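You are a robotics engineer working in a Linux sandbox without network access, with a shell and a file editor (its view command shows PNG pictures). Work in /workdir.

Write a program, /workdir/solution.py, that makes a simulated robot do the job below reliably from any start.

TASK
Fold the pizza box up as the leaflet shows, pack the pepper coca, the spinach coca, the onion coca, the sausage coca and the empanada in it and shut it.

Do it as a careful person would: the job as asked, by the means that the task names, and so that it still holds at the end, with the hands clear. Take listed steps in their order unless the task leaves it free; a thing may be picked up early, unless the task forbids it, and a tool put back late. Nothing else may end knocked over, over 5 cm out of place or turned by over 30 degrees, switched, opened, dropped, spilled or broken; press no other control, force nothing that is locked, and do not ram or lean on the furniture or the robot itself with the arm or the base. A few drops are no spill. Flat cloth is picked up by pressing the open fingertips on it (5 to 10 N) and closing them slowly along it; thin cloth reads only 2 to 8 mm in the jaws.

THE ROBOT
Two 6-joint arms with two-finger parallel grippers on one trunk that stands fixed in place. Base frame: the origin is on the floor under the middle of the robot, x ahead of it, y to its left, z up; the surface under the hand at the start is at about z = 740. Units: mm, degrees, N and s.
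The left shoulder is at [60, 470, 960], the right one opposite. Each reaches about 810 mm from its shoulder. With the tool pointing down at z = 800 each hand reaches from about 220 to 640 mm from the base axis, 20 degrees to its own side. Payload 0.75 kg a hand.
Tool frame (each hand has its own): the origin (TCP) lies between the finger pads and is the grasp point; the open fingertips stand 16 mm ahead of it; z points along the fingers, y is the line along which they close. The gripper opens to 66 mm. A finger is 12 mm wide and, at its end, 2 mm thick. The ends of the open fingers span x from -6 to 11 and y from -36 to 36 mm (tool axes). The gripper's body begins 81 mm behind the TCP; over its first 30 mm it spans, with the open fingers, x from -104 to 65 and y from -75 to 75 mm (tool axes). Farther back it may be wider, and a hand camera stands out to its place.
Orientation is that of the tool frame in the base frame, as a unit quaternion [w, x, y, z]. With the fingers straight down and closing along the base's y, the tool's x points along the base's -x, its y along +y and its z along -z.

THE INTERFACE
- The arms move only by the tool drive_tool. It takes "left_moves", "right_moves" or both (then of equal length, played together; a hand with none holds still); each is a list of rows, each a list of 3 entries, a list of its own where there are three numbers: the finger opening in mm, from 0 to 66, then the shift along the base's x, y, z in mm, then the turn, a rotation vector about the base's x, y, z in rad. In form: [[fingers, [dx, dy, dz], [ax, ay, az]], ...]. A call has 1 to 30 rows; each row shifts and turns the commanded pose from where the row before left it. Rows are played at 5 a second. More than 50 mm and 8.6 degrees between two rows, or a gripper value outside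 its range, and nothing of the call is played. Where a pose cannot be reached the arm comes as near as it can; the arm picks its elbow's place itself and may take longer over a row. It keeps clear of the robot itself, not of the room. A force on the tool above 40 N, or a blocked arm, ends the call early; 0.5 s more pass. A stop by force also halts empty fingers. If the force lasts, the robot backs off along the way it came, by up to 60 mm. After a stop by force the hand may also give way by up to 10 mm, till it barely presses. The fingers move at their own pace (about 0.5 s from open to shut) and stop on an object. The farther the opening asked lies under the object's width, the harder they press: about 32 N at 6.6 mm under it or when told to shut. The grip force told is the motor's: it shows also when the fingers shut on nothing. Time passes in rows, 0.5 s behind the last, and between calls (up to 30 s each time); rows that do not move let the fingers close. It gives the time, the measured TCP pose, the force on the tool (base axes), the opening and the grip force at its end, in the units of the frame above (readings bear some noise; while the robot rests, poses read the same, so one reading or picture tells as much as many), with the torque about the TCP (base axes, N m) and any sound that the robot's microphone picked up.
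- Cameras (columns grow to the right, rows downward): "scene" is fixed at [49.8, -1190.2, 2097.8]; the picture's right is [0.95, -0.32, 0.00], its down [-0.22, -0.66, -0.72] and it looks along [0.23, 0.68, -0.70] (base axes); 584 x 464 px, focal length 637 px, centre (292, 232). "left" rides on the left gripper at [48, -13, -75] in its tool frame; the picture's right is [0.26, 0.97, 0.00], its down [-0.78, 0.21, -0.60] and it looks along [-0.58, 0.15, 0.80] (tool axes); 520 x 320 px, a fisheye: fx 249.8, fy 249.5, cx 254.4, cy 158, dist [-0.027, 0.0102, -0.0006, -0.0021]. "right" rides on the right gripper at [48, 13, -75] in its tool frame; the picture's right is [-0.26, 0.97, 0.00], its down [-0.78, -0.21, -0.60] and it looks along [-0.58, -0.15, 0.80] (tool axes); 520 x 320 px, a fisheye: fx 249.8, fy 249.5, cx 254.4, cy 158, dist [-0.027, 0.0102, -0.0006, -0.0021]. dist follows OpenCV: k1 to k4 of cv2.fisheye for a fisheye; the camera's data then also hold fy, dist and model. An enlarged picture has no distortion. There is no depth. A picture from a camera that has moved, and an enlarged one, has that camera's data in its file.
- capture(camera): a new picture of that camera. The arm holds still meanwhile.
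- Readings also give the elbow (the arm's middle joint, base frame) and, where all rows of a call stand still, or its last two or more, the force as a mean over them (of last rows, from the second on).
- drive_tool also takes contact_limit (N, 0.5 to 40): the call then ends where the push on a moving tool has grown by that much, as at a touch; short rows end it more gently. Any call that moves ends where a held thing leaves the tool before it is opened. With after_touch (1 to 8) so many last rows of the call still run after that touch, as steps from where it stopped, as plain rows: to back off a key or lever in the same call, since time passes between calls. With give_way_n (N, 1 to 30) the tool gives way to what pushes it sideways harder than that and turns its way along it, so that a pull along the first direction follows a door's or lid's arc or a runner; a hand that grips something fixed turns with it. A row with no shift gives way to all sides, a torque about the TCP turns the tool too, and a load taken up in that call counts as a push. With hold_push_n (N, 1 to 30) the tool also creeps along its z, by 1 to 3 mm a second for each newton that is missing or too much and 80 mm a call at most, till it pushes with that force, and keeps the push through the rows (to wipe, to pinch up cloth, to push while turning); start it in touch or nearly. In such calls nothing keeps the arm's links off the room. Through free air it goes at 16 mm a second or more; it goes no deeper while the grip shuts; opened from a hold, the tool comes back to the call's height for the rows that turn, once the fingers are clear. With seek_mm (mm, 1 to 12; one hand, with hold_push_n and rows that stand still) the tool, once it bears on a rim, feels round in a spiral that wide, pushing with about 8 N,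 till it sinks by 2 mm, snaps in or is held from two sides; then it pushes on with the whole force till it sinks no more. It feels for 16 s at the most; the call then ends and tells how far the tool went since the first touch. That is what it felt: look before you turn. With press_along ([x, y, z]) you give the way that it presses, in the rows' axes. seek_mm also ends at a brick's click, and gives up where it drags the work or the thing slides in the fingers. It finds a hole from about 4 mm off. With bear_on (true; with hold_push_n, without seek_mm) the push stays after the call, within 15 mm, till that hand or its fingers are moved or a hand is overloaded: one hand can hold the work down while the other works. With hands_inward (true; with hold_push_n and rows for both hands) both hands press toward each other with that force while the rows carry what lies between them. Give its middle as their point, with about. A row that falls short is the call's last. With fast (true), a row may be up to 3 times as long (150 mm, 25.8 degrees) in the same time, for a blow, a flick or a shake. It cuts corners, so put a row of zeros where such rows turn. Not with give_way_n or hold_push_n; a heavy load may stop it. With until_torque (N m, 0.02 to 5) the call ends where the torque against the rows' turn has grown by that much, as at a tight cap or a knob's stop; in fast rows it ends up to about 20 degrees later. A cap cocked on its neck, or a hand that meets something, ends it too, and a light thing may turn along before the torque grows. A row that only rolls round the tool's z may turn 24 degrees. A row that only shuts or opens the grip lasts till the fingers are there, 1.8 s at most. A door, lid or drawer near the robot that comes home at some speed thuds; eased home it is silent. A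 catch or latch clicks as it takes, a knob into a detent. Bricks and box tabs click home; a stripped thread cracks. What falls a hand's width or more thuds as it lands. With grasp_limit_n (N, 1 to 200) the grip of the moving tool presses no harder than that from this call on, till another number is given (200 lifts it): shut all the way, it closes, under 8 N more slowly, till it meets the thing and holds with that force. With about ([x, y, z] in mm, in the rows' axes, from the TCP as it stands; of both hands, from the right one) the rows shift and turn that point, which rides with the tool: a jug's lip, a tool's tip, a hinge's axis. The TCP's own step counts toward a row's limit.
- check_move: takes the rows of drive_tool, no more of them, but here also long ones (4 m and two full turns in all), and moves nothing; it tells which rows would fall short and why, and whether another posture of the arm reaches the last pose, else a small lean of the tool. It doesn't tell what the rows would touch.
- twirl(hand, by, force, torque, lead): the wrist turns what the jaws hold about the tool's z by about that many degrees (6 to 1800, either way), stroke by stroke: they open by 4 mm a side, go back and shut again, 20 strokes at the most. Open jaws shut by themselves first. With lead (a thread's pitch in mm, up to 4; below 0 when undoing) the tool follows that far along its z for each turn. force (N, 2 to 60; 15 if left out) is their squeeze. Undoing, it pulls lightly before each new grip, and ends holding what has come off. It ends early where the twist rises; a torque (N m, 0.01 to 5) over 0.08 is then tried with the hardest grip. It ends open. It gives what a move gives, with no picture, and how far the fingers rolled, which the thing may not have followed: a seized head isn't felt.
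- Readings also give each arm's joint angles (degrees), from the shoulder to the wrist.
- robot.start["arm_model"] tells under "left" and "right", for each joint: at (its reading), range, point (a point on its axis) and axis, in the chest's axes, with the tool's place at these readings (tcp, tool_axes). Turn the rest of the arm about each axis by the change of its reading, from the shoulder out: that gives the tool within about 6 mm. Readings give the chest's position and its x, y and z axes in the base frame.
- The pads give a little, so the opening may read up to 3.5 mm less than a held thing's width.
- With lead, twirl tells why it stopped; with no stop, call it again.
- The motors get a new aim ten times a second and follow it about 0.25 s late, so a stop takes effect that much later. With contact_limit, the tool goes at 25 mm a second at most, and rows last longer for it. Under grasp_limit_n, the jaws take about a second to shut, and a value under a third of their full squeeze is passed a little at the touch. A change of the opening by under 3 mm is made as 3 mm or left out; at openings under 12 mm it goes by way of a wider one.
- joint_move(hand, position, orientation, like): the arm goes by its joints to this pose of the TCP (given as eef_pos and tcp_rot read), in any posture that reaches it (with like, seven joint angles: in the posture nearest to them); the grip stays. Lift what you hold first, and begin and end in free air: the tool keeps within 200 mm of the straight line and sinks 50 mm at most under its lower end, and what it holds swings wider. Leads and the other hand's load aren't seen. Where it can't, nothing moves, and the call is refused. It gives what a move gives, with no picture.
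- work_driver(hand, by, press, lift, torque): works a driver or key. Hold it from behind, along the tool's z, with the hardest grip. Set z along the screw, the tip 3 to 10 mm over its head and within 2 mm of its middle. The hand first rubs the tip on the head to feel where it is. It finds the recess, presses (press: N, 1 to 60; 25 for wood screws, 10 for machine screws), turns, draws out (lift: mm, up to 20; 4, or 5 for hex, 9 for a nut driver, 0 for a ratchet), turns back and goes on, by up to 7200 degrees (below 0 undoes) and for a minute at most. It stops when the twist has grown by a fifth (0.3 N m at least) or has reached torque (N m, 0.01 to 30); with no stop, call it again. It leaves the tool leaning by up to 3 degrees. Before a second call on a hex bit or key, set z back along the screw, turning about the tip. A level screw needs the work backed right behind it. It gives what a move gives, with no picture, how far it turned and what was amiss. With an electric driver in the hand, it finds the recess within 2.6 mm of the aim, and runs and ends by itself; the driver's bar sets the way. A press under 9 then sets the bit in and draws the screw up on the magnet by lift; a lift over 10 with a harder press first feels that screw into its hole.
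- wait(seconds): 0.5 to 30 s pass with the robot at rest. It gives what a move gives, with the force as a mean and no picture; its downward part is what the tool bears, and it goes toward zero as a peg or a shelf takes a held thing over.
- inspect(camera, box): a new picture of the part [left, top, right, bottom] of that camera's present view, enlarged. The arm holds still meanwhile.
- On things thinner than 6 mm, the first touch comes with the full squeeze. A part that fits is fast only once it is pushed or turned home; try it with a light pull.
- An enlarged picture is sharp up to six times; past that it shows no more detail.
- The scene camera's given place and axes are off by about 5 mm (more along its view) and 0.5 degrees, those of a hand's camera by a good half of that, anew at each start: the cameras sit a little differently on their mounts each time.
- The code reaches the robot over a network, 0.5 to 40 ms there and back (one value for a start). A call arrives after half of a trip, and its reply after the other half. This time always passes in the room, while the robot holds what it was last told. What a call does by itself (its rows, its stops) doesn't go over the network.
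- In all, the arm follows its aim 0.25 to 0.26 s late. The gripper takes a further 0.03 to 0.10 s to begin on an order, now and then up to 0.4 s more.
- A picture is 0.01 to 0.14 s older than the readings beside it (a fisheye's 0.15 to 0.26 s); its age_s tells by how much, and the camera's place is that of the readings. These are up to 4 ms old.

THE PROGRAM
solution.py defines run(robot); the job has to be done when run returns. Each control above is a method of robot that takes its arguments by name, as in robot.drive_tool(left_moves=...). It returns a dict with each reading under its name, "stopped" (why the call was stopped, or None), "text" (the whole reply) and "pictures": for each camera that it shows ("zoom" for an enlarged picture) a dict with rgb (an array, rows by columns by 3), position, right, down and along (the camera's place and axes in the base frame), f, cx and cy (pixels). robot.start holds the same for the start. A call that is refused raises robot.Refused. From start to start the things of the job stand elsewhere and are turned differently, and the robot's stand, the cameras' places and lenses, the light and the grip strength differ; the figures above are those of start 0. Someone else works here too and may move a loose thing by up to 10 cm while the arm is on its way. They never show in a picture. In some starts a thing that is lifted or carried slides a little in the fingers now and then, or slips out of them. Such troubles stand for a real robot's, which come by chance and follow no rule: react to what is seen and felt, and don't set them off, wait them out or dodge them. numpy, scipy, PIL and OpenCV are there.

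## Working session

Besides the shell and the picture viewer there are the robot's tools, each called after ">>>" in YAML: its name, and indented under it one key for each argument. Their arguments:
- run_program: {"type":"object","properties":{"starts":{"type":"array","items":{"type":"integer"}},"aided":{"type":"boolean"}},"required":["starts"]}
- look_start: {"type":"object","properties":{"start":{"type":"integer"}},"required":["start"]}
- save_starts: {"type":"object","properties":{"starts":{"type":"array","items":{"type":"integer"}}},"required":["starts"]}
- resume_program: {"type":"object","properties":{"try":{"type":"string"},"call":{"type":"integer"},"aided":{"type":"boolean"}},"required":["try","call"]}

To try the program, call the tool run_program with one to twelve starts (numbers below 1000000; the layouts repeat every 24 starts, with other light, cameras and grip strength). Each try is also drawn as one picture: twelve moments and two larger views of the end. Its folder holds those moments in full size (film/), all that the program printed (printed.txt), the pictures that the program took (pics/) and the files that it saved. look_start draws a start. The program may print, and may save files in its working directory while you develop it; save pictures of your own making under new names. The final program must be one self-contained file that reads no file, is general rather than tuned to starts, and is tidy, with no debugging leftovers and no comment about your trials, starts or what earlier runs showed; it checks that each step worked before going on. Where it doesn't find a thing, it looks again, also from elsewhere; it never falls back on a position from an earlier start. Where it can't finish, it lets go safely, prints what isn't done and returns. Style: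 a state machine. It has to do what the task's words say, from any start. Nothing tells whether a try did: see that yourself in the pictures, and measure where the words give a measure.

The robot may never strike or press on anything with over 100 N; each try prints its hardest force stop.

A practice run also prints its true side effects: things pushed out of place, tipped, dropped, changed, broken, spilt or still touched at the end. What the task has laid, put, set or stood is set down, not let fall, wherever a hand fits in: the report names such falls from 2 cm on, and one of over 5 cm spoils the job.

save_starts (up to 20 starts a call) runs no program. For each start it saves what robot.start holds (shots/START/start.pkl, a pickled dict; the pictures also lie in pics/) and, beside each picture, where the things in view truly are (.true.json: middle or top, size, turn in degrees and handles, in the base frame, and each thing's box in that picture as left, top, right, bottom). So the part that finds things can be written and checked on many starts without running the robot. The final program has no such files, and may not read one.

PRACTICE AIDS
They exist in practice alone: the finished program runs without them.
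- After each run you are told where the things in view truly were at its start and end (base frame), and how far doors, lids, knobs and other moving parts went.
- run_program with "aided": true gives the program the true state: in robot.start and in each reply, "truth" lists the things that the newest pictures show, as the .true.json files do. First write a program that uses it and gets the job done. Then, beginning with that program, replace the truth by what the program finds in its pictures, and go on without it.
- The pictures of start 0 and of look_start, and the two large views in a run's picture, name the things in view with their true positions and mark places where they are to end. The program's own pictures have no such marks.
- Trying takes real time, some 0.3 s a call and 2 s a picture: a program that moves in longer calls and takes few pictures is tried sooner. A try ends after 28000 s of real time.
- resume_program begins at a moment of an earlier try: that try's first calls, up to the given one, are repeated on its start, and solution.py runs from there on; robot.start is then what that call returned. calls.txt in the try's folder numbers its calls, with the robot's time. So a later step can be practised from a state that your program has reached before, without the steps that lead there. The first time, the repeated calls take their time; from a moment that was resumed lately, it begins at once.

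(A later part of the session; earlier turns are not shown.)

```bash
cd /workdir && cat src/e_room.py src/e_z_food.py src/f_rig.py
```

```text
# ---------------------------------------------------------------- seeing the room

class Chart:
    """A square grid laid over the table, on which pictures are drawn as if from above."""

    def __init__(self, corner, size, cell):
        self.corner, self.cell = np.array(corner, float), cell
        self.shape = tuple(int(side / cell) for side in size)
        self.points = (self.corner + cell * grid(*map(range, self.shape))).reshape(self.shape + (2,))

    def index(self, points):
        cells = np.clip(np.rint((points[..., :2] - self.corner) / self.cell), 0, np.array(self.shape) - 1).astype(int)
        return cells[..., 0], cells[..., 1]

    def draw(self, picture, camera, z=TABLE):
        """The picture's colours on the level plane at z, and where it shows that plane."""
        points = placed(inverse(camera), np.dstack([self.points, np.full(self.shape, z)]))
        pixels = picture.project(points).astype(np.float32)
        seen = picture.shows(pixels) & (points[..., 2] > 0.2 * length(points))
        return cv2.remap(picture.rgb, pixels, None, cv2.INTER_LINEAR).astype(np.float32), seen

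    def mask(self, polygons, margin=0.0):
        image = np.zeros(self.shape, np.uint8)
        for polygon in polygons:
            corners = np.rint((polygon[:, 1::-1] - self.corner[::-1]) / self.cell * 16).astype(np.int32)
            cv2.fillPoly(image, [corners], 1, shift=4)
        return self.distance(image > 0) <= margin

    def distance(self, mask):
        return np.minimum(cv2.distanceTransform(np.uint8(~mask), cv2.DIST_L2, 5), 1e3) * self.cell

    def match(self, evidence, polygons, yaws, band):
        """The score and the (x, y, yaw) at which a shape best covers the evidence, with none in a band round it."""
        reach = self.cell * int(max(length(polygon).max() for polygon in polygons) / self.cell + band / self.cell + 1)
        stamp, found = Chart((-reach, -reach), (2 * reach + self.cell,) * 2, self.cell), []
        for yaw in yaws:
            distance = stamp.distance(stamp.mask([polygon @ turn(Z, yaw)[:2, :2].T for polygon in polygons]))
            inside, around = distance == 0, (distance > 0) & (distance <= band)
            kernel = np.float32(inside / inside.sum() - around / around.sum())
            score = cv2.filter2D(np.float32(evidence), -1, kernel, borderType=cv2.BORDER_CONSTANT)
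            found.append((score.max(), *self.points[np.unravel_index(score.argmax(), self.shape)], yaw))
        return max(found)[0], np.array(max(found)[1:])


TABLE_CHART = Chart((100, -850), (800, 1700), 4)


def redness(rgb):
    return np.log((rgb[..., 0] + 5) / (rgb[..., 2] + 5))


def whiteness(rgb, seen):
    """1 for white, -1 for brown, 0 for what is hidden or dark."""
    value = np.clip((0.38 - redness(rgb)) / 0.15, -1, 1)
    bright = rgb[..., 2] > 0.5 * np.percentile(rgb[..., 2][seen], 90)
    return value * seen * ((value < 0) | bright)


def find_blank(views):
    """Where the flat blank lies, roughly, from pictures and the poses of their cameras."""
    evidence = np.mean([whiteness(*TABLE_CHART.draw(*view)) for view in views], 0)
    return TABLE_CHART.match(evidence, [panel.outline for panel in PANELS.values()], range(0, 360, 4), 30)


class Room:
    """How high things stand on and round the table: the robot's stand, the leaflet and the boards."""
    BOARDS = ((265, 100), (180, 100))
    STAND_EDGE, STAND_TOP = 170, 833
    LEAFLET_SLOPE, LEAFLET_HEIGHT, LADEN_BOARD = 1.5, 275, 32
    FIRM_FROM = 280

    def __init__(self):
        self.boards = []
        self.leaflet = np.zeros(TABLE_CHART.shape, bool)
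        self.update()

    def chart(self, views, box):
        """Find the leaflet and the boards in pictures taken while the flat blank lies at this pose."""
        chart = TABLE_CHART
        blank = chart.mask([placed(box, np.pad(panel.outline, ((0, 0), (0, 1)))) for panel in PANELS.values()], 10)
        white = np.array([whiteness(*chart.draw(*view)) for view in views])
        ahead = (chart.points[..., 0] > 400) & ~blank
        solid = ahead & (white.max(0) > 0.5) & ((white < -0.5).sum(0) < 0.34 * (white > 0.5).sum(0))
        solid = cv2.morphologyEx(np.uint8(solid), cv2.MORPH_OPEN, np.ones((4, 4), np.uint8))
        self.leaflet = cv2.morphologyEx(solid, cv2.MORPH_CLOSE, np.ones((15, 15), np.uint8)) > 0
        self.find_boards(views, blank | self.leaflet)

    def find_boards(self, views, taken):
        chart, total, count = TABLE_CHART, 0, 0
        for view in views:
            rgb, seen = chart.draw(*view, TABLE + 10)
            wood = seen & (redness(rgb) > 0.4) & ~taken
            if wood.sum() > 500:
                yellow = np.log(rgb + 3) @ [-0.6, 1, -0.4]
                total, count = total + wood * np.clip((yellow - np.median(yellow[wood])) / 0.06 - 0.6, -1, 1), count + wood
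        evidence, self.boards = total / np.maximum(count, 1), []
        for side in (1, -1):
            half = np.where(side * chart.points[..., 1] > 0, evidence, -1)
            found = [(*chart.match(half, [rectangle(*size)[:, :2]], range(0, 180, 4), 16), size) for size in self.BOARDS]
            score, place, size = max(found, key=lambda match: match[0])
            if score > 0.5:
                self.boards.append((place, size))
        self.update()

    def update(self):
        chart = TABLE_CHART
        boards = chart.mask([placed(planar(place), rectangle(*size)) for place, size in self.boards])
        slope = np.minimum(chart.distance(~self.leaflet) * self.LEAFLET_SLOPE, self.LEAFLET_HEIGHT)
        heights = np.maximum(slope, boards * self.LADEN_BOARD)
        stand = chart.points[..., 0] <= self.STAND_EDGE
        heights[stand] = self.STAND_TOP - TABLE
        self.room_left = chart.distance(boards | self.leaflet)
        levels = np.arange(0, 300, 10)
        spans = np.array([chart.distance(heights > level) for level in levels], np.float32)
        above = np.maximum(levels[:, None] - levels - 5, 0)
        self.gaps = np.array([np.hypot(spans, rise[:, None, None]).min(0) for rise in above], np.float32)

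    def gap(self, points):
        """How far points are from the things in the room."""
        level = np.clip((points[..., 2] - TABLE) // 10, 0, len(self.gaps) - 1).astype(int)
        return self.gaps[(level, *TABLE_CHART.index(points))]

    def ease(self, paths):
        """How well the hand stays clear of the room along each path; below 0 it does not."""
        body, fingers = placed(paths, HAND_CORNERS), placed(paths, FINGER_CORNERS)
        return np.min([(self.gap(body).min(-1) - 8) / 6, (self.gap(fingers).min(-1) - 4) / 6,
                       (body[..., 2].min(-1) - TABLE - 12) / 6], axis=(0, -1))

    def card_gap(self, boxes, angles):
        """How far the box, at each of these poses, lies from the boards and the leaflet."""
        rim = np.unique(np.rint(card_points(angles)[:, :2] / 12) * 12, axis=0)
        rim = rim[(cKDTree(rim).query(rim, 5)[0][:, -1] > 13)]
        return self.room_left[TABLE_CHART.index(placed(boxes, np.pad(rim, ((0, 0), (0, 1)))))].min(-1)


# ---------------------------------------------------------------- seeing the food

FOODS = ("pepper coca", "spinach coca", "onion coca", "sausage coca", "empanada")
FOOD_SIZE, CRUST_HEIGHT, TOPPING_HEIGHT, BOARD = np.array([56.0, 46.0]), 12.0, 16.0, 10.0
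FOOD_POINTS = block_points((-28, 28), (-23, 23), (0, 20), spacing=5)
LIKELY = 0.42


class Food(namedtuple("Food", "score name place z")):
    """A food as it was seen: its (x, y, yaw) and the height that it lies on."""

    @property
    def pose(self):
        return planar(self.place, self.z)


def tint(rgb):
    """Two shades of colour that do not change with the brightness."""
    return np.float32(np.diff(np.log(rgb + 5)))


@lru_cache
def topping(name, cell):
    """The tints on top of a food, less their mean."""
    x, y = np.moveaxis(abs(Chart((-26, -20), (52.25, 40.25), 0.25).points), -1, 0)
    sauce, rings = (x < 23) & (y < 18), np.hypot(x - 12.5, y - 9)
    layers = {"pepper coca": (((x < 24) & (y < 19.5), (118, 44, 36)), ((x < 4.5) & (y < 19.5), (60, 51, 43))),
              "spinach coca": (((x / 22) ** 4 + (y / 18) ** 4 < 1, (56, 65, 44)),),
              "onion coca": ((sauce, (127, 89, 44)), ((rings > 3.3) & (rings < 10.6), (145, 120, 87))),
              "sausage coca": ((sauce, (106, 48, 39)), (np.hypot(x - 12.5, y - 10.3) < 8, (82, 56, 52)))}
    rgb = np.full(x.shape + (3,), (155.0, 116, 74))
    for where, colour in layers.get(name, ()):
        rgb[where] = colour
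    image = tint(cv2.GaussianBlur(rgb, (0, 0), 8)[::4 * cell, ::4 * cell])
    return image - image.mean((0, 1))


def crust_fit(chart, picture, camera):
    """For each spot of a chart, how clearly the colour fades on all four sides of a food lying there."""
    rgb, seen = chart.draw(picture, camera, CRUST_HEIGHT)
    chroma, sides = cv2.GaussianBlur(np.log(np.ptp(rgb, axis=2) + 15), (0, 0), 0.7), []
    cells = np.float32((chart.points - chart.corner) / chart.cell)
    for axis, half in enumerate(FOOD_SIZE / 2):
        rise = np.tanh(np.gradient(chroma, axis=axis) / 0.06) * seen
        line = ndimage.uniform_filter1d(rise, int((FOOD_SIZE[1 - axis] - 14) / chart.cell) | 1, 1 - axis)
        for way in (1, -1):
            skirt = np.maximum(way * (camera[axis, 3] - chart.points[..., axis]) - half, 0) * CRUST_HEIGHT / camera[2, 3]
            edges = [cells + np.float32(way * np.multiply.outer(out, np.eye(2)[axis]) / chart.cell) for out in (half, half + skirt)]
            sides.append(np.max([-way * cv2.remap(line, edge[..., ::-1].copy(), None, cv2.INTER_LINEAR) for edge in edges], 0))
    return (np.min(sides, 0) + 2 * np.mean(sides, 0)) / 3


def food_fits(picture, camera, frame, reach, cell, names):
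    """The best score and spot of each food within reach of a frame's origin, lying lengthwise along its x."""
    chart, camera = Chart((-reach, -reach), (2 * reach + cell,) * 2, cell), inverse(frame) @ camera
    crust = crust_fit(chart, picture, camera)
    tints = tint(cv2.GaussianBlur(chart.draw(picture, camera, TOPPING_HEIGHT)[0], (0, 0), 1.7 / cell))
    window = topping(FOODS[0], cell).shape[1::-1]
    spread = (cv2.blur(tints ** 2, window) - cv2.blur(tints, window) ** 2).sum(2)
    for name in names:
        model = topping(name, cell)
        contrast = (model ** 2).sum(2).mean()
        shared = sum(cv2.filter2D(tints[..., k], -1, model[..., k]) for k in (0, 1)) / np.prod(window)
        if contrast > 1e-6:
            score = np.minimum(0.7 * (2 * shared / (spread + contrast)).clip(0) ** 2 + 0.3 * crust, crust + 0.45)
        else:
            score = crust - 0.15 - np.maximum(spread / 0.004 - 0.25, 0)
        yield score.max(), placed(frame, np.r_[chart.points.reshape(-1, 2)[score.argmax()], 0])[:2]


def find_foods(picture, camera, around, reach):
    """The foods that a picture shows round a point, if they lie about as high as it."""
    found = [Food(score, name, np.r_[spot, yaw], around[2]) for yaw in range(0, 180, 6) for name, (score, spot)
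             in zip(FOODS, food_fits(picture, camera, planar([*around[:2], yaw], around[2]), reach, 2, FOODS))]
    foods = {}
    for food in sorted(found, key=lambda food: -food.score):
        if food.score > LIKELY and all(length((food.place - other.place)[:2]) > 36 for other in foods.values()):
            foods.setdefault(food.name, food)
    return foods


def measure_food(picture, camera, food):
    """A closer fit of a food's place, and of its height from how large it looks."""
    fits, depth = [], camera[2, 3] - food.z - CRUST_HEIGHT
    for rise, twist in product(range(-15, 16, 3), range(-6, 7, 2)):
        middle = camera[:2, 3] + (food.place[:2] - camera[:2, 3]) * (1 - rise / depth)
        (score, spot), = food_fits(picture, camera, planar([*middle, food.place[2] + twist], food.z + rise), 40, 1, [food.name])
        fits.append((score, *spot, food.place[2] + twist, food.z + rise))
    scores, values = np.array(fits)[:, 0], np.array(fits)[:, 1:]
    *place, z = np.average(values, 0, np.exp((scores - scores.max()) / 0.02))
    return Food(scores.max(), food.name, np.array(place), z)


# ---------------------------------------------------------------- the robot

class Rig:
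    """Both arms with their cameras, and what is known of the box and the room."""
    MOST_ROWS, ROW_SHIFT, ROW_TURN = 30, 49.0, 8.5

    def __init__(self, robot):
        self.robot, self.reply = robot, robot.start
        self.tracker, self.room = Tracker(), Room()
        self.arms = Arm(self, "left"), Arm(self, "right")
        self.foods, self.packed = {}, {}

    @property
    def box(self):
        return planar(self.tracker.place)

    @property
    def angles(self):
        return self.tracker.angles

    def assume_moved(self, way, mm, degrees):
        """The box has gone some way, given in its own frame."""
        self.tracker.assume_place(np.r_[placed(self.box, np.r_[way[:2], 0])[:2], self.tracker.place[2] + way[2]], mm, degrees)

    # ---- moving

    def move(self, ways, pace=30, spin=6, free=False, late=False, laden=False, **options):
        """Play each arm's steps together.

        free: the move ends in free air. late: the fingers keep time with the arm, which lags a row.
        laden: a thing leaving the fingers ends the move.
        """
        plans = {arm: arm.plan(steps, pace, spin) for arm, steps in ways.items()}
        count = max(map(len, plans.values())) + free + late
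        for arm, plan in plans.items():
            plan += plan[-1:] * (count - len(plan))
            if late:
                plan[:] = [state._replace(width=before.width) for state, before in zip(plan, [arm.drive] + plan)]
        done = false_alarms = 0
        while done < count:
            rows, reached = self.rows(plans, done)
            self.reply = self.robot.drive_tool(**{f"{arm.name}_moves": rows[arm] for arm in plans}, **options)
            why = self.reply["stopped"]
            if why:
                for arm in self.arms:
                    plans.setdefault(arm, [arm.drive] * count)
                    arm.take_stop()
                false_alarms += 1
                if laden or "held thing" not in why or false_alarms > 3:
                    raise Stopped(why)
                row = re.search(r"row (\d+)", why)
                done = reached[min(int(row.group(1)), len(reached)) - 1] if row else done
                continue
            done = reached[-1] + 1
            for arm, plan in plans.items():
                arm.drive = plan[done - 1]
                if any(key.startswith(f"{arm.name} hand out") for key in self.reply):
                    arm.take_shortfall()
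        if free:
            for arm in ways:
                arm.learn_bias()

    def rows(self, plans, first):
        """As many rows as one call takes, and for each the state that it leads to."""
        rows, reached = {arm: [] for arm in plans}, []
        last = {arm: arm.drive.command for arm in plans}
        for k in range(first, max(map(len, plans.values()))):
            ways = {arm: difference(plan[k].command, last[arm]) for arm, plan in plans.items()}
            parts = int(max(max(length(w[:3]) / self.ROW_SHIFT, length(w[3:]) / self.ROW_TURN) for w in ways.values())) + 1
            if len(reached) + parts > self.MOST_ROWS:
                break
            for arm, way in ways.items():
                rows[arm] += [[plans[arm][k].width, list(way[:3] / parts), list(np.radians(way[3:]) / parts)]] * parts
                last[arm] = plans[arm][k].command
            reached += [k] * parts
        return rows, reached

    def wait(self, seconds):
        while seconds >= 0.5:
            self.reply = self.robot.wait(seconds=float(min(seconds, 30)))
            seconds -= 30

    def safe_height(self, between=None):
        """How high the tool clears the box, anywhere or on the straight way between two poses."""
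        card = placed(self.box, card_points(self.angles))
        if between:
            card = card[cKDTree(np.linspace(*between, 20)[:, :2, 3]).query(card[:, :2])[0] < 130]
        return card[:, 2].max(initial=TABLE + 30) + FINGERTIP + 30

    def fly(self, arm, goal, width=OPEN):
        self.make_way({arm: goal})
        arm.glide(*arm.route(goal, width, self.safe_height()))

    def make_way(self, goals):
        """Park each idle arm that is in the way of the other one."""
        for arm, goal in goals.items():
            if not arm.other.holding:
                route = arm.cloud([step.pose for step in arm.route(goal, OPEN, self.safe_height())])
                if cKDTree(route).query(arm.other.cloud([arm.other.aim]), distance_upper_bound=60)[0].min() < 50:
                    self.park(arm.other)

    def park(self, *arms):
        self.move({arm: arm.route(pose((300, 380 * arm.side, 980), DOWN), OPEN, self.safe_height()) for arm in arms},
                  pace=45, spin=8, free=True)

    # ---- looking

    def picture(self, arm):
        reply = self.robot.capture(camera=arm.name)
        if f"{arm.name}_eef_pos" in reply:
            self.reply = reply
        return self.masked(arm, reply["pictures"][arm.name])

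    def masked(self, arm, data):
        picture = Picture(data, arm)
        if arm.width > 30:
            self.tracker.fit_fingers(picture)
        parts = hand_parts(arm.pose, arm.width)[:2] + arm.other.linkage.parts(arm.other.pose, arm.other.width)
        picture.hide(self.tracker.camera(picture), parts)
        return picture

    def look(self, arm):
        """Update the box from where this hand is. Tells whether the picture agrees with what is known."""
        return self.tracker.fit_box(self.picture(arm))

    def vantages(self, target):
        """Hands and poses from which a point is well seen, the handiest first."""
        for arm in sorted(self.arms, key=lambda arm: length(target - arm.linkage.shoulder)):
            out = arm.outward(target)
            views = (pose(target + [-60, 50 * arm.side, 230], DOWN), pose(target - 110 * out + 170 * Z, arm.natural(target)),
                     pose(target + [-130, 150 * arm.side, 280], DOWN))
            for view in views:
                view[2, 3] = max(view[2, 3], self.safe_height())
                if self.comfort(arm, view[None]) > 0.3:
                    yield arm, view

    def comfort(self, arm, paths):
        """How well an arm can play each path, in its joints and clear of the room."""
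        ease = np.array(arm.ease(paths))
        likely = ease > 0
        ease[likely] = np.minimum(ease[likely], self.room.ease(paths[likely]))
        return ease

    def look_for_foods(self, arm, around, reach=190):
        """The foods that this hand sees round a point."""
        picture = self.picture(arm)
        return find_foods(picture, self.tracker.camera(picture), around, reach)

    def in_tray(self, food):
        """Where a food lies in the box's frame, if it lies within the walls."""
        u, v, _ = placed(inverse(self.box), food.pose[:3, 3])
        return np.array([u, v, food.place[2] - self.tracker.place[2]]) if abs(u) < 95 and abs(v) < 85 else None

    def inspect(self, creases=(), within=1.5, first=None):
        """Look at the box, if given with one hand from where it is, until its place and these creases are known well."""
        poses = panel_poses(self.angles)
        middles = [placed(poses[name], PANEL_POINTS[name].mean(0)) for name in creases]
        views = list(self.vantages(placed(self.box, np.mean(middles + [Y * 30], 0) * [1, 1, 0])))
        for arm, view in ([(first, None)] if first else []) + views:
            if view is not None:
                self.fly(arm, view)
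            if not self.look(arm):
                self.tracker.loosen(max(15, self.tracker.place_doubt[0]), 5)
            elif self.tracker.knows(creases, within):
                return True
        return False
```

```bash
cd /workdir && cat src/g_skills.py
```

```text
# ---------------------------------------------------------------- moves on the box

Way = namedtuple("Way", "merit arm settings path")


class Skill:
    """A move that can be made in several ways, each given by a few tool poses in the box's frame."""
    ENOUGH, WIDTH, BERTH = 1.2, OPEN, 20

    def __init__(self, rig, angles=None):
        self.rig, self.tracker = rig, rig.tracker
        self.angles = rig.angles if angles is None else angles
        self.way, self.arm, self.helpers = None, None, []

    def ways(self):
        """Each way's drawback, followed by its settings."""
        raise NotImplementedError

    def setup(self, *settings):
        raise NotImplementedError

    def outline(self):
        """The poses that the hand must be able to take, in their order."""
        raise NotImplementedError

    def firm_spots(self):
        """The points that the hand presses on, which need the table under them."""
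        return [np.zeros(3)]

    # ---- planning

    @cached_property
    def table(self):
        """The settings, drawbacks, outlines and firm spots of all ways."""
        rows = []
        for drawback, *settings in self.ways():
            self.setup(*settings)
            rows.append((settings, drawback, self.outline(), self.firm_spots()))
        settings, *columns = zip(*rows) if rows else ([], [], np.zeros((0, 1, 4, 4)), np.zeros((0, 1, 3)))
        return (settings, *map(np.array, columns))

    def ratings(self, arm, boxes):
        """How comfortable each way is for an arm, with the box at each of these poses."""
        *_, paths, spots = self.table
        firm = (placed(boxes[:, None], spots)[..., 0].min(-1) - Room.FIRM_FROM) / 5 + 1
        return np.minimum(self.rig.comfort(arm, boxes[:, None, None] @ paths), firm)

    def best_comfort(self, arm, boxes):
        parts = np.array_split(boxes, len(boxes) * len(self.table[0]) // 20000 + 1)
        return np.concatenate([self.ratings(arm, part).max(1, initial=-9) for part in parts])

    def comfort(self, boxes):
        """How comfortable the best way is, the other hand's part included."""
        best = np.full(len(boxes), -9.0)
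        for arm in self.rig.arms:
            comfort = self.best_comfort(arm, boxes)
            for helper in self.helpers:
                likely = comfort > np.maximum(best, 0)
                comfort[likely] = np.minimum(comfort[likely], helper.best_comfort(arm.other, boxes[likely]))
            best = np.maximum(best, comfort)
        return best

    def ranked(self, arms, box):
        """The ways that can be played, the best first."""
        found = [Way(min(comfort, self.ENOUGH) - drawback * np.clip(comfort, 0.3, 1), arm, settings, box @ path) for arm in arms
                 for comfort, settings, drawback, path in zip(self.ratings(arm, box[None])[0], *self.table[:3]) if comfort > 0]
        return sorted(found, key=lambda way: -way.merit)

    def adopt(self, way):
        self.way, self.arm = way, way.arm
        self.setup(*way.settings)

    def swept(self, ways):
        """The room that an arm needs for each of its ways, coming and going included."""
        paths = np.array([way.path for way in ways])
        return ways[0].arm.cloud(np.concatenate([paths, pose(70 * Z) @ paths[:, [0, -1]]], 1), self.WIDTH)

    def choose(self, box, variety=0):
        """Settle on a good way that leaves the other hand room for its part. Tells whether there is one."""
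        options = []
        for arm in self.rig.arms:
            ways = self.ranked([arm], box)
            for way in ways[:4] + ways[4::len(ways) // 8 + 1]:
                self.adopt(way)
                parts = [helper.beside(self, box) for helper in self.helpers]
                if all(parts):
                    options.append((way.merit + sum(part.merit for part in parts) / 2, way, parts))
        options.sort(key=lambda option: -option[0])
        good = [option for option in options if option[0] > options[0][0] - 0.5]
        if good:
            _, way, parts = good[variety % len(good)]
            for skill, part in zip([self] + self.helpers, [way] + parts):
                skill.adopt(part)
        return bool(good)

    def beside(self, main, box):
        """The other hand's best way that keeps clear of a move, if there is one."""
        taken, ways, best = cKDTree(self.taken_by(main, box)), self.ranked([main.arm.other], box), None
        while ways and not (best and best.merit >= ways[0].merit):
            some, ways = ways[:40], ways[40:]
            for way, gap in zip(some, taken.query(self.swept(some)[:, ::3], distance_upper_bound=50)[0].min(1)):
                merit = way.merit + (min(gap, 50) - 50) / 15
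                if gap > self.BERTH and not (best and best.merit >= merit):
                    best = way._replace(merit=merit)
        return best

    def taken_by(self, main, box):
        return main.swept([main.way])[0]

    # ---- playing

    def step(self, T=None, width=None, force=None):
        """A step given in the box's frame."""
        box = self.rig.box
        return Step(None if T is None else box @ T, width, None if force is None else box[:3, :3] @ force)

    def tip(self, y=0.0, x=2.5):
        """Where a spot of the fingertips' plane is, in the box's frame."""
        return placed(inverse(self.rig.box) @ self.arm.pose, [x, y, FINGERTIP])

    def fly(self, T, width=None):
        self.rig.fly(self.arm, self.rig.box @ T, self.WIDTH if width is None else width)

    def sight(self, T, width=None):
        """Hover at a pose and take a close look at the box."""
        self.fly(T, width)
        self.tracker.loosen(2.5, 1)
        if not self.rig.look(self.arm):
            raise Stopped("the box is not where it was")

    def hover(self, T, width=None):
        """Come to rest at a pose in free air."""
        self.arm.glide(self.step(T, width), pace=15)
        if length(difference(self.arm.aim, self.rig.box @ T)[:3]) > 2:
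            self.arm.glide(self.step(T), pace=15)

    def lift_off(self):
        lift_off(self.rig, self.arm)


class Hold(Skill):
    """Press the box to the table with both fingertips, on card that lies flat, while it stays or moves some way."""

    def __init__(self, rig, spots, travel=np.zeros(3), angles=None):
        super().__init__(rig, angles)
        self.spots, self.travel = spots, travel

    def ways(self):
        raised = card_points(self.angles)
        raised = cKDTree(np.vstack([raised[raised[:, 2] > 9], Z * 1e3]))
        fingers = np.vstack(hand_parts(np.eye(4), self.WIDTH)[:2])
        for spot, heading, tipped in product(self.spots, range(0, 360, 30), (8, 22, 36)):
            self.setup(spot, heading, tipped)
            if raised.query(placed(self.pressing, fingers), distance_upper_bound=12)[0].min() > 9:
                yield tipped / 70 + length(spot - self.spots[0]) / 250, spot, heading, tipped

    def setup(self, spot, heading, tipped):
        self.spot = np.r_[spot, THICKNESS]
        self.pressing = tip_at(self.spot, leaning(turn(Z, heading)[:, 0], tipped), x=7.0)

    def outline(self):
        return [self.pressing] + [planar(self.travel, 0) @ self.pressing] * bool(self.travel.any())

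    def firm_spots(self):
        return [self.spot, placed(planar(self.travel, 0), self.spot)]

    def take(self):
        touch_down(self.rig, {self.arm: self.rig.box @ self.pressing}, 9)
        self.arm.move(Step(force=self.arm.push_for(29, 22)), STILL)


def touch_down(rig, goals, force):
    """Bring open fingertips down on the card and press."""
    rig.make_way(goals)
    rig.move({arm: arm.route(shifted(T, 20 * Z), OPEN, rig.safe_height()) for arm, T in goals.items()}, 45, 8, free=True)
    rig.move({arm: [Step(shifted(T, 10 * Z)), Step(shifted(T, 5 * Z)), Step(shifted(T, 2 * Z)), Step(T), Step(force=-force * Z), STILL]
              for arm, T in goals.items()}, 12)
    for arm in goals:
        arm.holding = True


def lift_off(rig, *arms):
    for arm in arms:
        arm.holding = False
    rig.move({arm: [RELAX, Step(shifted(arm.aim, 12 * Z)), Step(shifted(arm.aim, 80 * Z))] for arm in arms}, 35, free=True)


class Drag:
    """Slide the flat blank some way, given in its own frame, with a fingertip of each hand on it."""
    FORCE = 9.0
    SPOTS = grid((0, -55, 55), (0, -50, 50, 180, 230, 275, -120))

    def __init__(self, rig, travel):
        self.rig, self.travel, self.holds = rig, travel, []

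    def choose(self, box):
        hold = Hold(self.rig, self.SPOTS, self.travel)
        options = [{tuple(way.settings[0]): way for way in hold.ranked([arm], box)[::-1]}.values() for arm in self.rig.arms]

        def merit(pair):
            apart = (box[:2, :2] @ (pair[0].settings[0] - pair[1].settings[0]))[1]
            return min(way.merit for way in pair) + min(apart, 360) / 120

        for pair in sorted(product(*options), key=merit, reverse=True)[:12]:
            if cKDTree(hold.swept(pair[:1])[0]).query(hold.swept(pair[1:])[0])[0].min() > 35:
                self.holds = [Hold(self.rig, self.SPOTS, self.travel) for _ in pair]
                for hold, way in zip(self.holds, pair):
                    hold.adopt(way)
                return True
        return False

    def run(self):
        rig, box, down = self.rig, self.rig.box, -self.FORCE * Z
        slides = {hold: placed(box @ planar(self.travel, 0), hold.spot) - placed(box, hold.spot) for hold in self.holds}
        shares = np.linspace(0, 1, int(max(map(length, slides.values())) / 8) + 3)[1:]
        arms = [hold.arm for hold in self.holds]
        touch_down(rig, {hold.arm: box @ hold.pressing for hold in self.holds}, self.FORCE)
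        rig.assume_moved(self.travel, 10, 3)
        rig.move({hold.arm: [Step(box @ planar(self.travel * share, 0) @ hold.pressing, None,
                                  down + capped(slides[hold] / 2, self.FORCE / 2)) for share in shares] + [STILL]
                  for hold in self.holds})
        for _ in range(4):
            if max(length(arm.miss()[:2]) for arm in arms) < 2.5:
                break
            rig.move({arm: [Step(force=arm.force_to_arrive(2, 12)), STILL] for arm in arms})
        rig.move({arm: [Step(force=down)] for arm in arms})
        lift_off(rig, *arms)


class Grip(Skill):
    """Pinch a side wall from above, to hold the box or to carry it some way, given in its own frame."""
    WIDTH, DEPTH = 30.0, 23.0

    def __init__(self, rig, spots, travel=np.zeros(3), angles=None):
        super().__init__(rig, angles)
        self.spots, self.travel = spots, travel

    def ways(self):
        for name, v, flip, tipped in product(SIDES, self.spots, (1, -1), (0, -10, 10, -20, 20)):
            if self.angles[name] > 70:
                yield abs(tipped) / 60 + abs(v - self.spots[0]) / 100, name, v, flip, tipped

    def setup(self, name, v, flip, tipped):
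        up = PANELS[name].out
        self.name = name
        self.pinch = tip_at(PANELS[name].crease + up * (WALL - self.DEPTH) + Y * v,
                            attitude(Y * sin(tipped) - up * cos(tipped), Z * flip))

    def at(self, angle=None):
        return panel_poses({self.name: self.angles[self.name] if angle is None else angle})[self.name] @ self.pinch

    def outline(self):
        return [planar(self.travel * share, 0) @ self.at() for share in (0, 0.5, 1)]

    def take(self):
        self.sight(backed(self.at(), 85), 40)
        self.angles = self.rig.angles
        self.hover(backed(self.at(), self.DEPTH + 12), self.WIDTH)
        self.arm.move(self.step(self.at()), pace=12)
        self.arm.move(Step(width=0), STILL, grasp_limit_n=200)
        self.arm.holding = True
        if not 0.8 < self.arm.width < 7:
            raise Stopped("the side wall is not in the fingers")

    def let_go(self):
        self.arm.holding = False
        self.arm.glide(RELAX, Step(width=24), STILL, Step(backed(self.arm.aim, 30)), Step(backed(self.arm.aim, 90), 40), pace=30)

    def run(self):
        self.take()
        count = int(max(length(self.travel[:2]) / 12, abs(self.travel[2]) / 3)) + 2
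        steps = [self.step(planar(self.travel * share, 3) @ self.at()) for share in np.linspace(0, 1, count)]
        self.rig.assume_moved(self.travel, 5, 3)
        self.arm.move(*steps, self.step(self.at()), STILL, pace=14)
        self.let_go()


# ---------------------------------------------------------------- sides, ears, wings and flap

class FlapSkill(Skill):
    """A move on a side, a wing or the flap while the panel that it hangs on lies flat."""
    LEEWAY = {**dict.fromkeys(SIDES, 65), **dict.fromkeys(WINGS, 35), FLAP: 55}

    def __init__(self, rig, name, angles=None):
        super().__init__(rig, angles)
        self.name, self.panel = name, PANELS[name]
        self.out, self.axis = self.panel.out, np.cross(self.panel.out, Z)
        self.span = ((self.panel.outline - self.panel.crease[:2]) @ self.out[:2]).max()

    def ways(self):
        for along, heading, tipped in product((0, -0.5, 0.5, -1, 1), (1, -1), (6, 12, 18)):
            yield tipped / 40 + abs(along) / 5, along, heading, tipped

    def setup(self, along, heading, tipped):
        """The fingers close across the crease and lean a little along it, so that one corner of each tip leads."""
        self.hinge = self.panel.crease + self.axis * along * self.LEEWAY[self.name]
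        R = leaning(self.axis * heading, tipped)
        self.outer = np.sign(R[:, 1] @ self.out)
        self.upright = turn(Z, -6 * np.sign(np.cross(Z, R[:, 0]) @ self.out)) @ R

    def finger_at(self, point, tilt, width, finger):
        """The pose with the outer (1) or the inner (-1) fingertip at a point, tilted the way the card folds."""
        return tip_at(point, turn(self.axis, tilt) @ self.upright, finger * self.outer * width / 2, 7.5)


class Pry(FlapSkill):
    """Start a crease from flat: one fingertip pins the card inside it, the other lifts the free edge."""
    GAP, FIRST_TILT, LAST_TILT = 62.5, -3.3, 38

    def anchor(self):
        return self.hinge - self.out * (self.GAP - self.span) + THICKNESS * Z

    def firm_spots(self):
        return [self.anchor()]

    def outline(self):
        return [self.finger_at(self.anchor(), tilt, width, -1) for tilt, width in ((0, OPEN), (20, 60), (40, 57))]

    def pinned(self, anchor, tilt, width, squeeze=0.0, force=None):
        return self.step(self.finger_at(anchor, tilt, width, -1), width - squeeze, force)

    def anchored(self):
        """Where the inner fingertip has got to."""
        return self.tip(-self.outer * self.arm.width / 2, 7.5)

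    def run(self):
        arm, anchor, tilt, inward = self.arm, self.anchor(), self.FIRST_TILT, -2 * self.out
        self.sight(self.finger_at(anchor + 70 * Z, tilt, OPEN, -1))
        self.hover(self.finger_at(anchor + 10 * Z, tilt, OPEN, -1))
        self.tracker.loosen(10, 3.5, [self.name], 8)
        arm.move(self.pinned(anchor, tilt, OPEN), Step(force=-12 * Z), STILL, pace=3, grasp_limit_n=200)
        anchor[2] = self.anchored()[2]
        arm.fix_lag(*(self.pinned(anchor, t, self.GAP).pose for t in (tilt, 16)))
        arm.move(self.pinned(anchor, tilt, OPEN, 0, inward - 20 * Z), self.pinned(anchor, tilt, self.GAP, 6), STILL, STILL,
                 late=True)
        arm.move(self.step(force=inward + arm.push_for(30)))
        for bent in (3, 9, 14, 18, 22, 26, 31, 37, 44, 52):
            width = arm.width
            slid = self.out * np.clip((self.anchored() - anchor) @ self.out, -2, self.GAP - width + 2)
            needed = bearing(self.span * sin(bent) - THICKNESS, self.span * cos(bent) + max(width + 2 - self.span, 0)) + 0.5
            if needed > self.LAST_TILT + 3 or width < self.span - 9:
                break
            tilt, push = min(needed, self.LAST_TILT), inward + arm.push_for(30 if bent < 19 else 27)
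            arm.move(self.pinned(anchor + slid, tilt, width, min(11, 6 + bent / 3), push), spin=4)
            if bent > 3 and arm.reading("grip_force") < 3:
                break
        self.tracker.assume_angle(self.name, max(float(springback(bent)) - 5, self.angles[self.name]), 7)
        arm.move(self.pinned(self.anchored(), tilt, arm.width, 0, -10 * Z), Step(force=-4 * Z))
        arm.fixed_lag = None
        arm.glide(RELAX, *(Step(shifted(arm.aim, rise * Z)) for rise in (5, 12, 22, 40)),
                  self.pinned(self.anchor() + 70 * Z, self.FIRST_TILT, OPEN), pace=25)


class Press(FlapSkill):
    """Fold a started crease over with the pad of the outer finger, while the other hand holds the box."""
    TILT, WIDTH, FROM_EDGE, MOMENT = -6, 60.0, 11.0, 200.0

    def __init__(self, rig, name, goal=150.0, seconds=0.0, angles=None):
        super().__init__(rig, name, angles)
        self.goal, self.seconds, self.level = goal, seconds, 0.0
        self.start = float(np.clip(self.angles.get(name, 0), 6, 110))
        if name in SIDES:
            spots = np.r_[grid((0, -55, 55), (0, -50, 50)), grid((0,), (115, -115))]
        else:
            spots = grid((0, -45, 45), (250, 215, 285, 180))
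        self.helpers = [Hold(rig, spots, angles=angles)]

    def firm_spots(self):
        return [self.hinge - 12 * self.out]

    def contact(self, angle):
        """Where the fingertip is when the card stands at an angle: under its edge at first, then on its back."""
        along, back = self.out * cos(angle) + Z * sin(angle), self.out * sin(angle) - Z * cos(angle)
        edge = self.hinge + (Z + back) * THICKNESS / 2 + self.span * along
        if angle >= 80:
            return edge - self.FROM_EDGE * along
        first = min(self.span * sin(self.start) - 1, self.FROM_EDGE)
        below = np.interp(angle, (50, 80), (first, self.FROM_EDGE))
        return edge - below * (Z + 0.19 * self.out)

    def at(self, angle, off=0.0):
        return self.finger_at(self.contact(angle) + off + self.level * Z, self.TILT, self.WIDTH, 1)

    def outline(self):
        return [self.at(self.start, 7 * self.out), self.at(70), self.at(self.goal)]

    def push(self, angle, bent):
        """The force on card that is bent so far beyond its rest."""
        strength = self.MOMENT / (self.span - self.FROM_EDGE) * np.clip(bent / 40, 0, 1)
        return strength * (Z * cos(angle) - self.out * sin(angle)) - self.out * np.interp(angle, (45, 80), (3, 0))

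    def fingertip(self):
        return self.tip(self.outer * self.WIDTH / 2, 7.5) - self.level * Z

    def find_table(self):
        """Touch the table beside the card's edge, so that the fingertip is sure to pass under it."""
        down = self.at(self.start, 7 * self.out - self.contact(self.start)[2] * Z)
        self.arm.move(self.step(down), Step(force=-9 * Z), STILL, pace=5)
        self.level = float(np.clip(self.fingertip()[2], -4, 4))

    def reached(self):
        inward, up = (self.fingertip() - self.hinge - Z * THICKNESS / 2) @ np.c_[-self.out, Z]
        return 180 - bearing(up, inward) + np.degrees(THICKNESS / 2 / np.hypot(inward, up))

    def run(self):
        rig, arm, (holder,) = self.rig, self.arm, self.helpers
        holder.take()
        clear = 7 * self.out + (self.span * sin(self.start) + 10 - self.contact(self.start)[2]) * Z
        self.sight(self.at(self.start, clear + 40 * Z))
        self.start = float(np.clip(rig.angles[self.name], 6, 110))
        self.hover(self.at(self.start, clear))
        if self.start < 20:
            self.find_table()
        else:
            self.hover(self.at(self.start, 7 * self.out))
        self.tracker.loosen(4, 2, CREASES, 0.5)
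        self.tracker.assume_angle(self.name, (self.start + springback(self.goal)) / 2, 30)
        for ear in (name for name in CREASES if PANELS[name].parent == self.name):
            self.tracker.assume_angle(ear, min(rig.angles[ear], -15), 12)
        aim = min(self.goal, 138) if self.name in SIDES else self.goal
        angles = np.linspace(self.start, aim, int((aim - self.start) / 6) + 2)
        arm.move(RELAX, self.step(self.at(self.start), None, self.push(self.start, 0)), STILL, pace=3)
        arm.move(*(self.step(self.at(a), None, self.push(a, a - self.start)) for a in angles[1:]), STILL)
        for _ in range(6):
            lacking = self.goal - self.reached()
            if abs(lacking) < 1.5 or lacking > 0 and length(arm.felt) > 24:
                break
            aim += np.clip(0.8 * lacking, -8, 4)
            arm.move(self.step(self.at(aim)), STILL)
        rig.wait(self.seconds)
        rest = springback(self.goal)
        arm.move(*(self.step(self.at(a), None, self.push(a, a - rest - 10) * (a > rest)) for a in np.linspace(aim, rest, 9)[1:]))
        arm.glide(self.step(self.at(rest, 10 * self.out), None, NO_FORCE), self.step(self.at(rest, 10 * self.out + 70 * Z)), pace=25)
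        holder.lift_off()


class Twist(Skill):
    """Fold an ear in: pinch it from above and swing it round its crease, while the other hand holds the box."""
    WIDTH = 30.0

    def __init__(self, rig, name, goal=160.0, seconds=0.0, angles=None):
        super().__init__(rig, angles)
        self.name, self.goal, self.seconds = name, goal, seconds
        self.panel, self.start = PANELS[name], self.angles.get(name, 0)
        self.depth = np.interp(goal, (155, 168), (20, 13))
        spots = (170, 240, -160) if name in FRONT_EARS else (-130, -160, -50, 230, 275)
        self.helpers = [Hold(rig, grid((0,), spots), angles=angles)]

    def ways(self):
        return [(0, 1), (0, -1)]

    def setup(self, flip):
        self.flip = flip

    def at(self, angle, above=0.0):
        side = self.panel.parent
        up = PANELS[side].out
        spot = self.panel.crease + up * (49.4 - self.depth + above) + self.panel.out * (36 + self.depth / 3)
        poses = panel_poses({side: min(self.angles.get(side, 90), 91), self.name: angle})
        return poses[self.name] @ tip_at(spot, attitude(-up, Z * self.flip))

    def outline(self):
        return [self.at(angle) for angle in np.linspace(self.start, self.goal, 5)]

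    def run(self):
        rig, arm, (holder,) = self.rig, self.arm, self.helpers
        holder.take()
        self.sight(self.at(self.start, 75), 40)
        self.angles, self.start = rig.angles, rig.angles[self.name]
        self.hover(self.at(self.start, self.depth + 12), self.WIDTH)
        rest = springback(self.goal) + 3 * (self.seconds > 0)
        self.tracker.loosen(4, 2, [self.panel.parent], 1.5)
        self.tracker.assume_angle(self.name, (self.start + rest) / 2, 30)
        arm.move(self.step(self.at(self.start)), pace=10)
        arm.move(Step(width=0), STILL, grasp_limit_n=200)
        arm.move(*(self.step(self.at(a)) for a in np.linspace(self.start, self.goal, 22)[1:]), STILL, spin=8)
        rig.wait(self.seconds)
        arm.move(*(self.step(self.at(a)) for a in np.linspace(self.goal, rest, 10)[1:]), spin=8)
        arm.glide(Step(width=22), STILL, self.step(self.at(rest, 35)), self.step(self.at(rest, 90), 40), pace=30)
        holder.lift_off()
```

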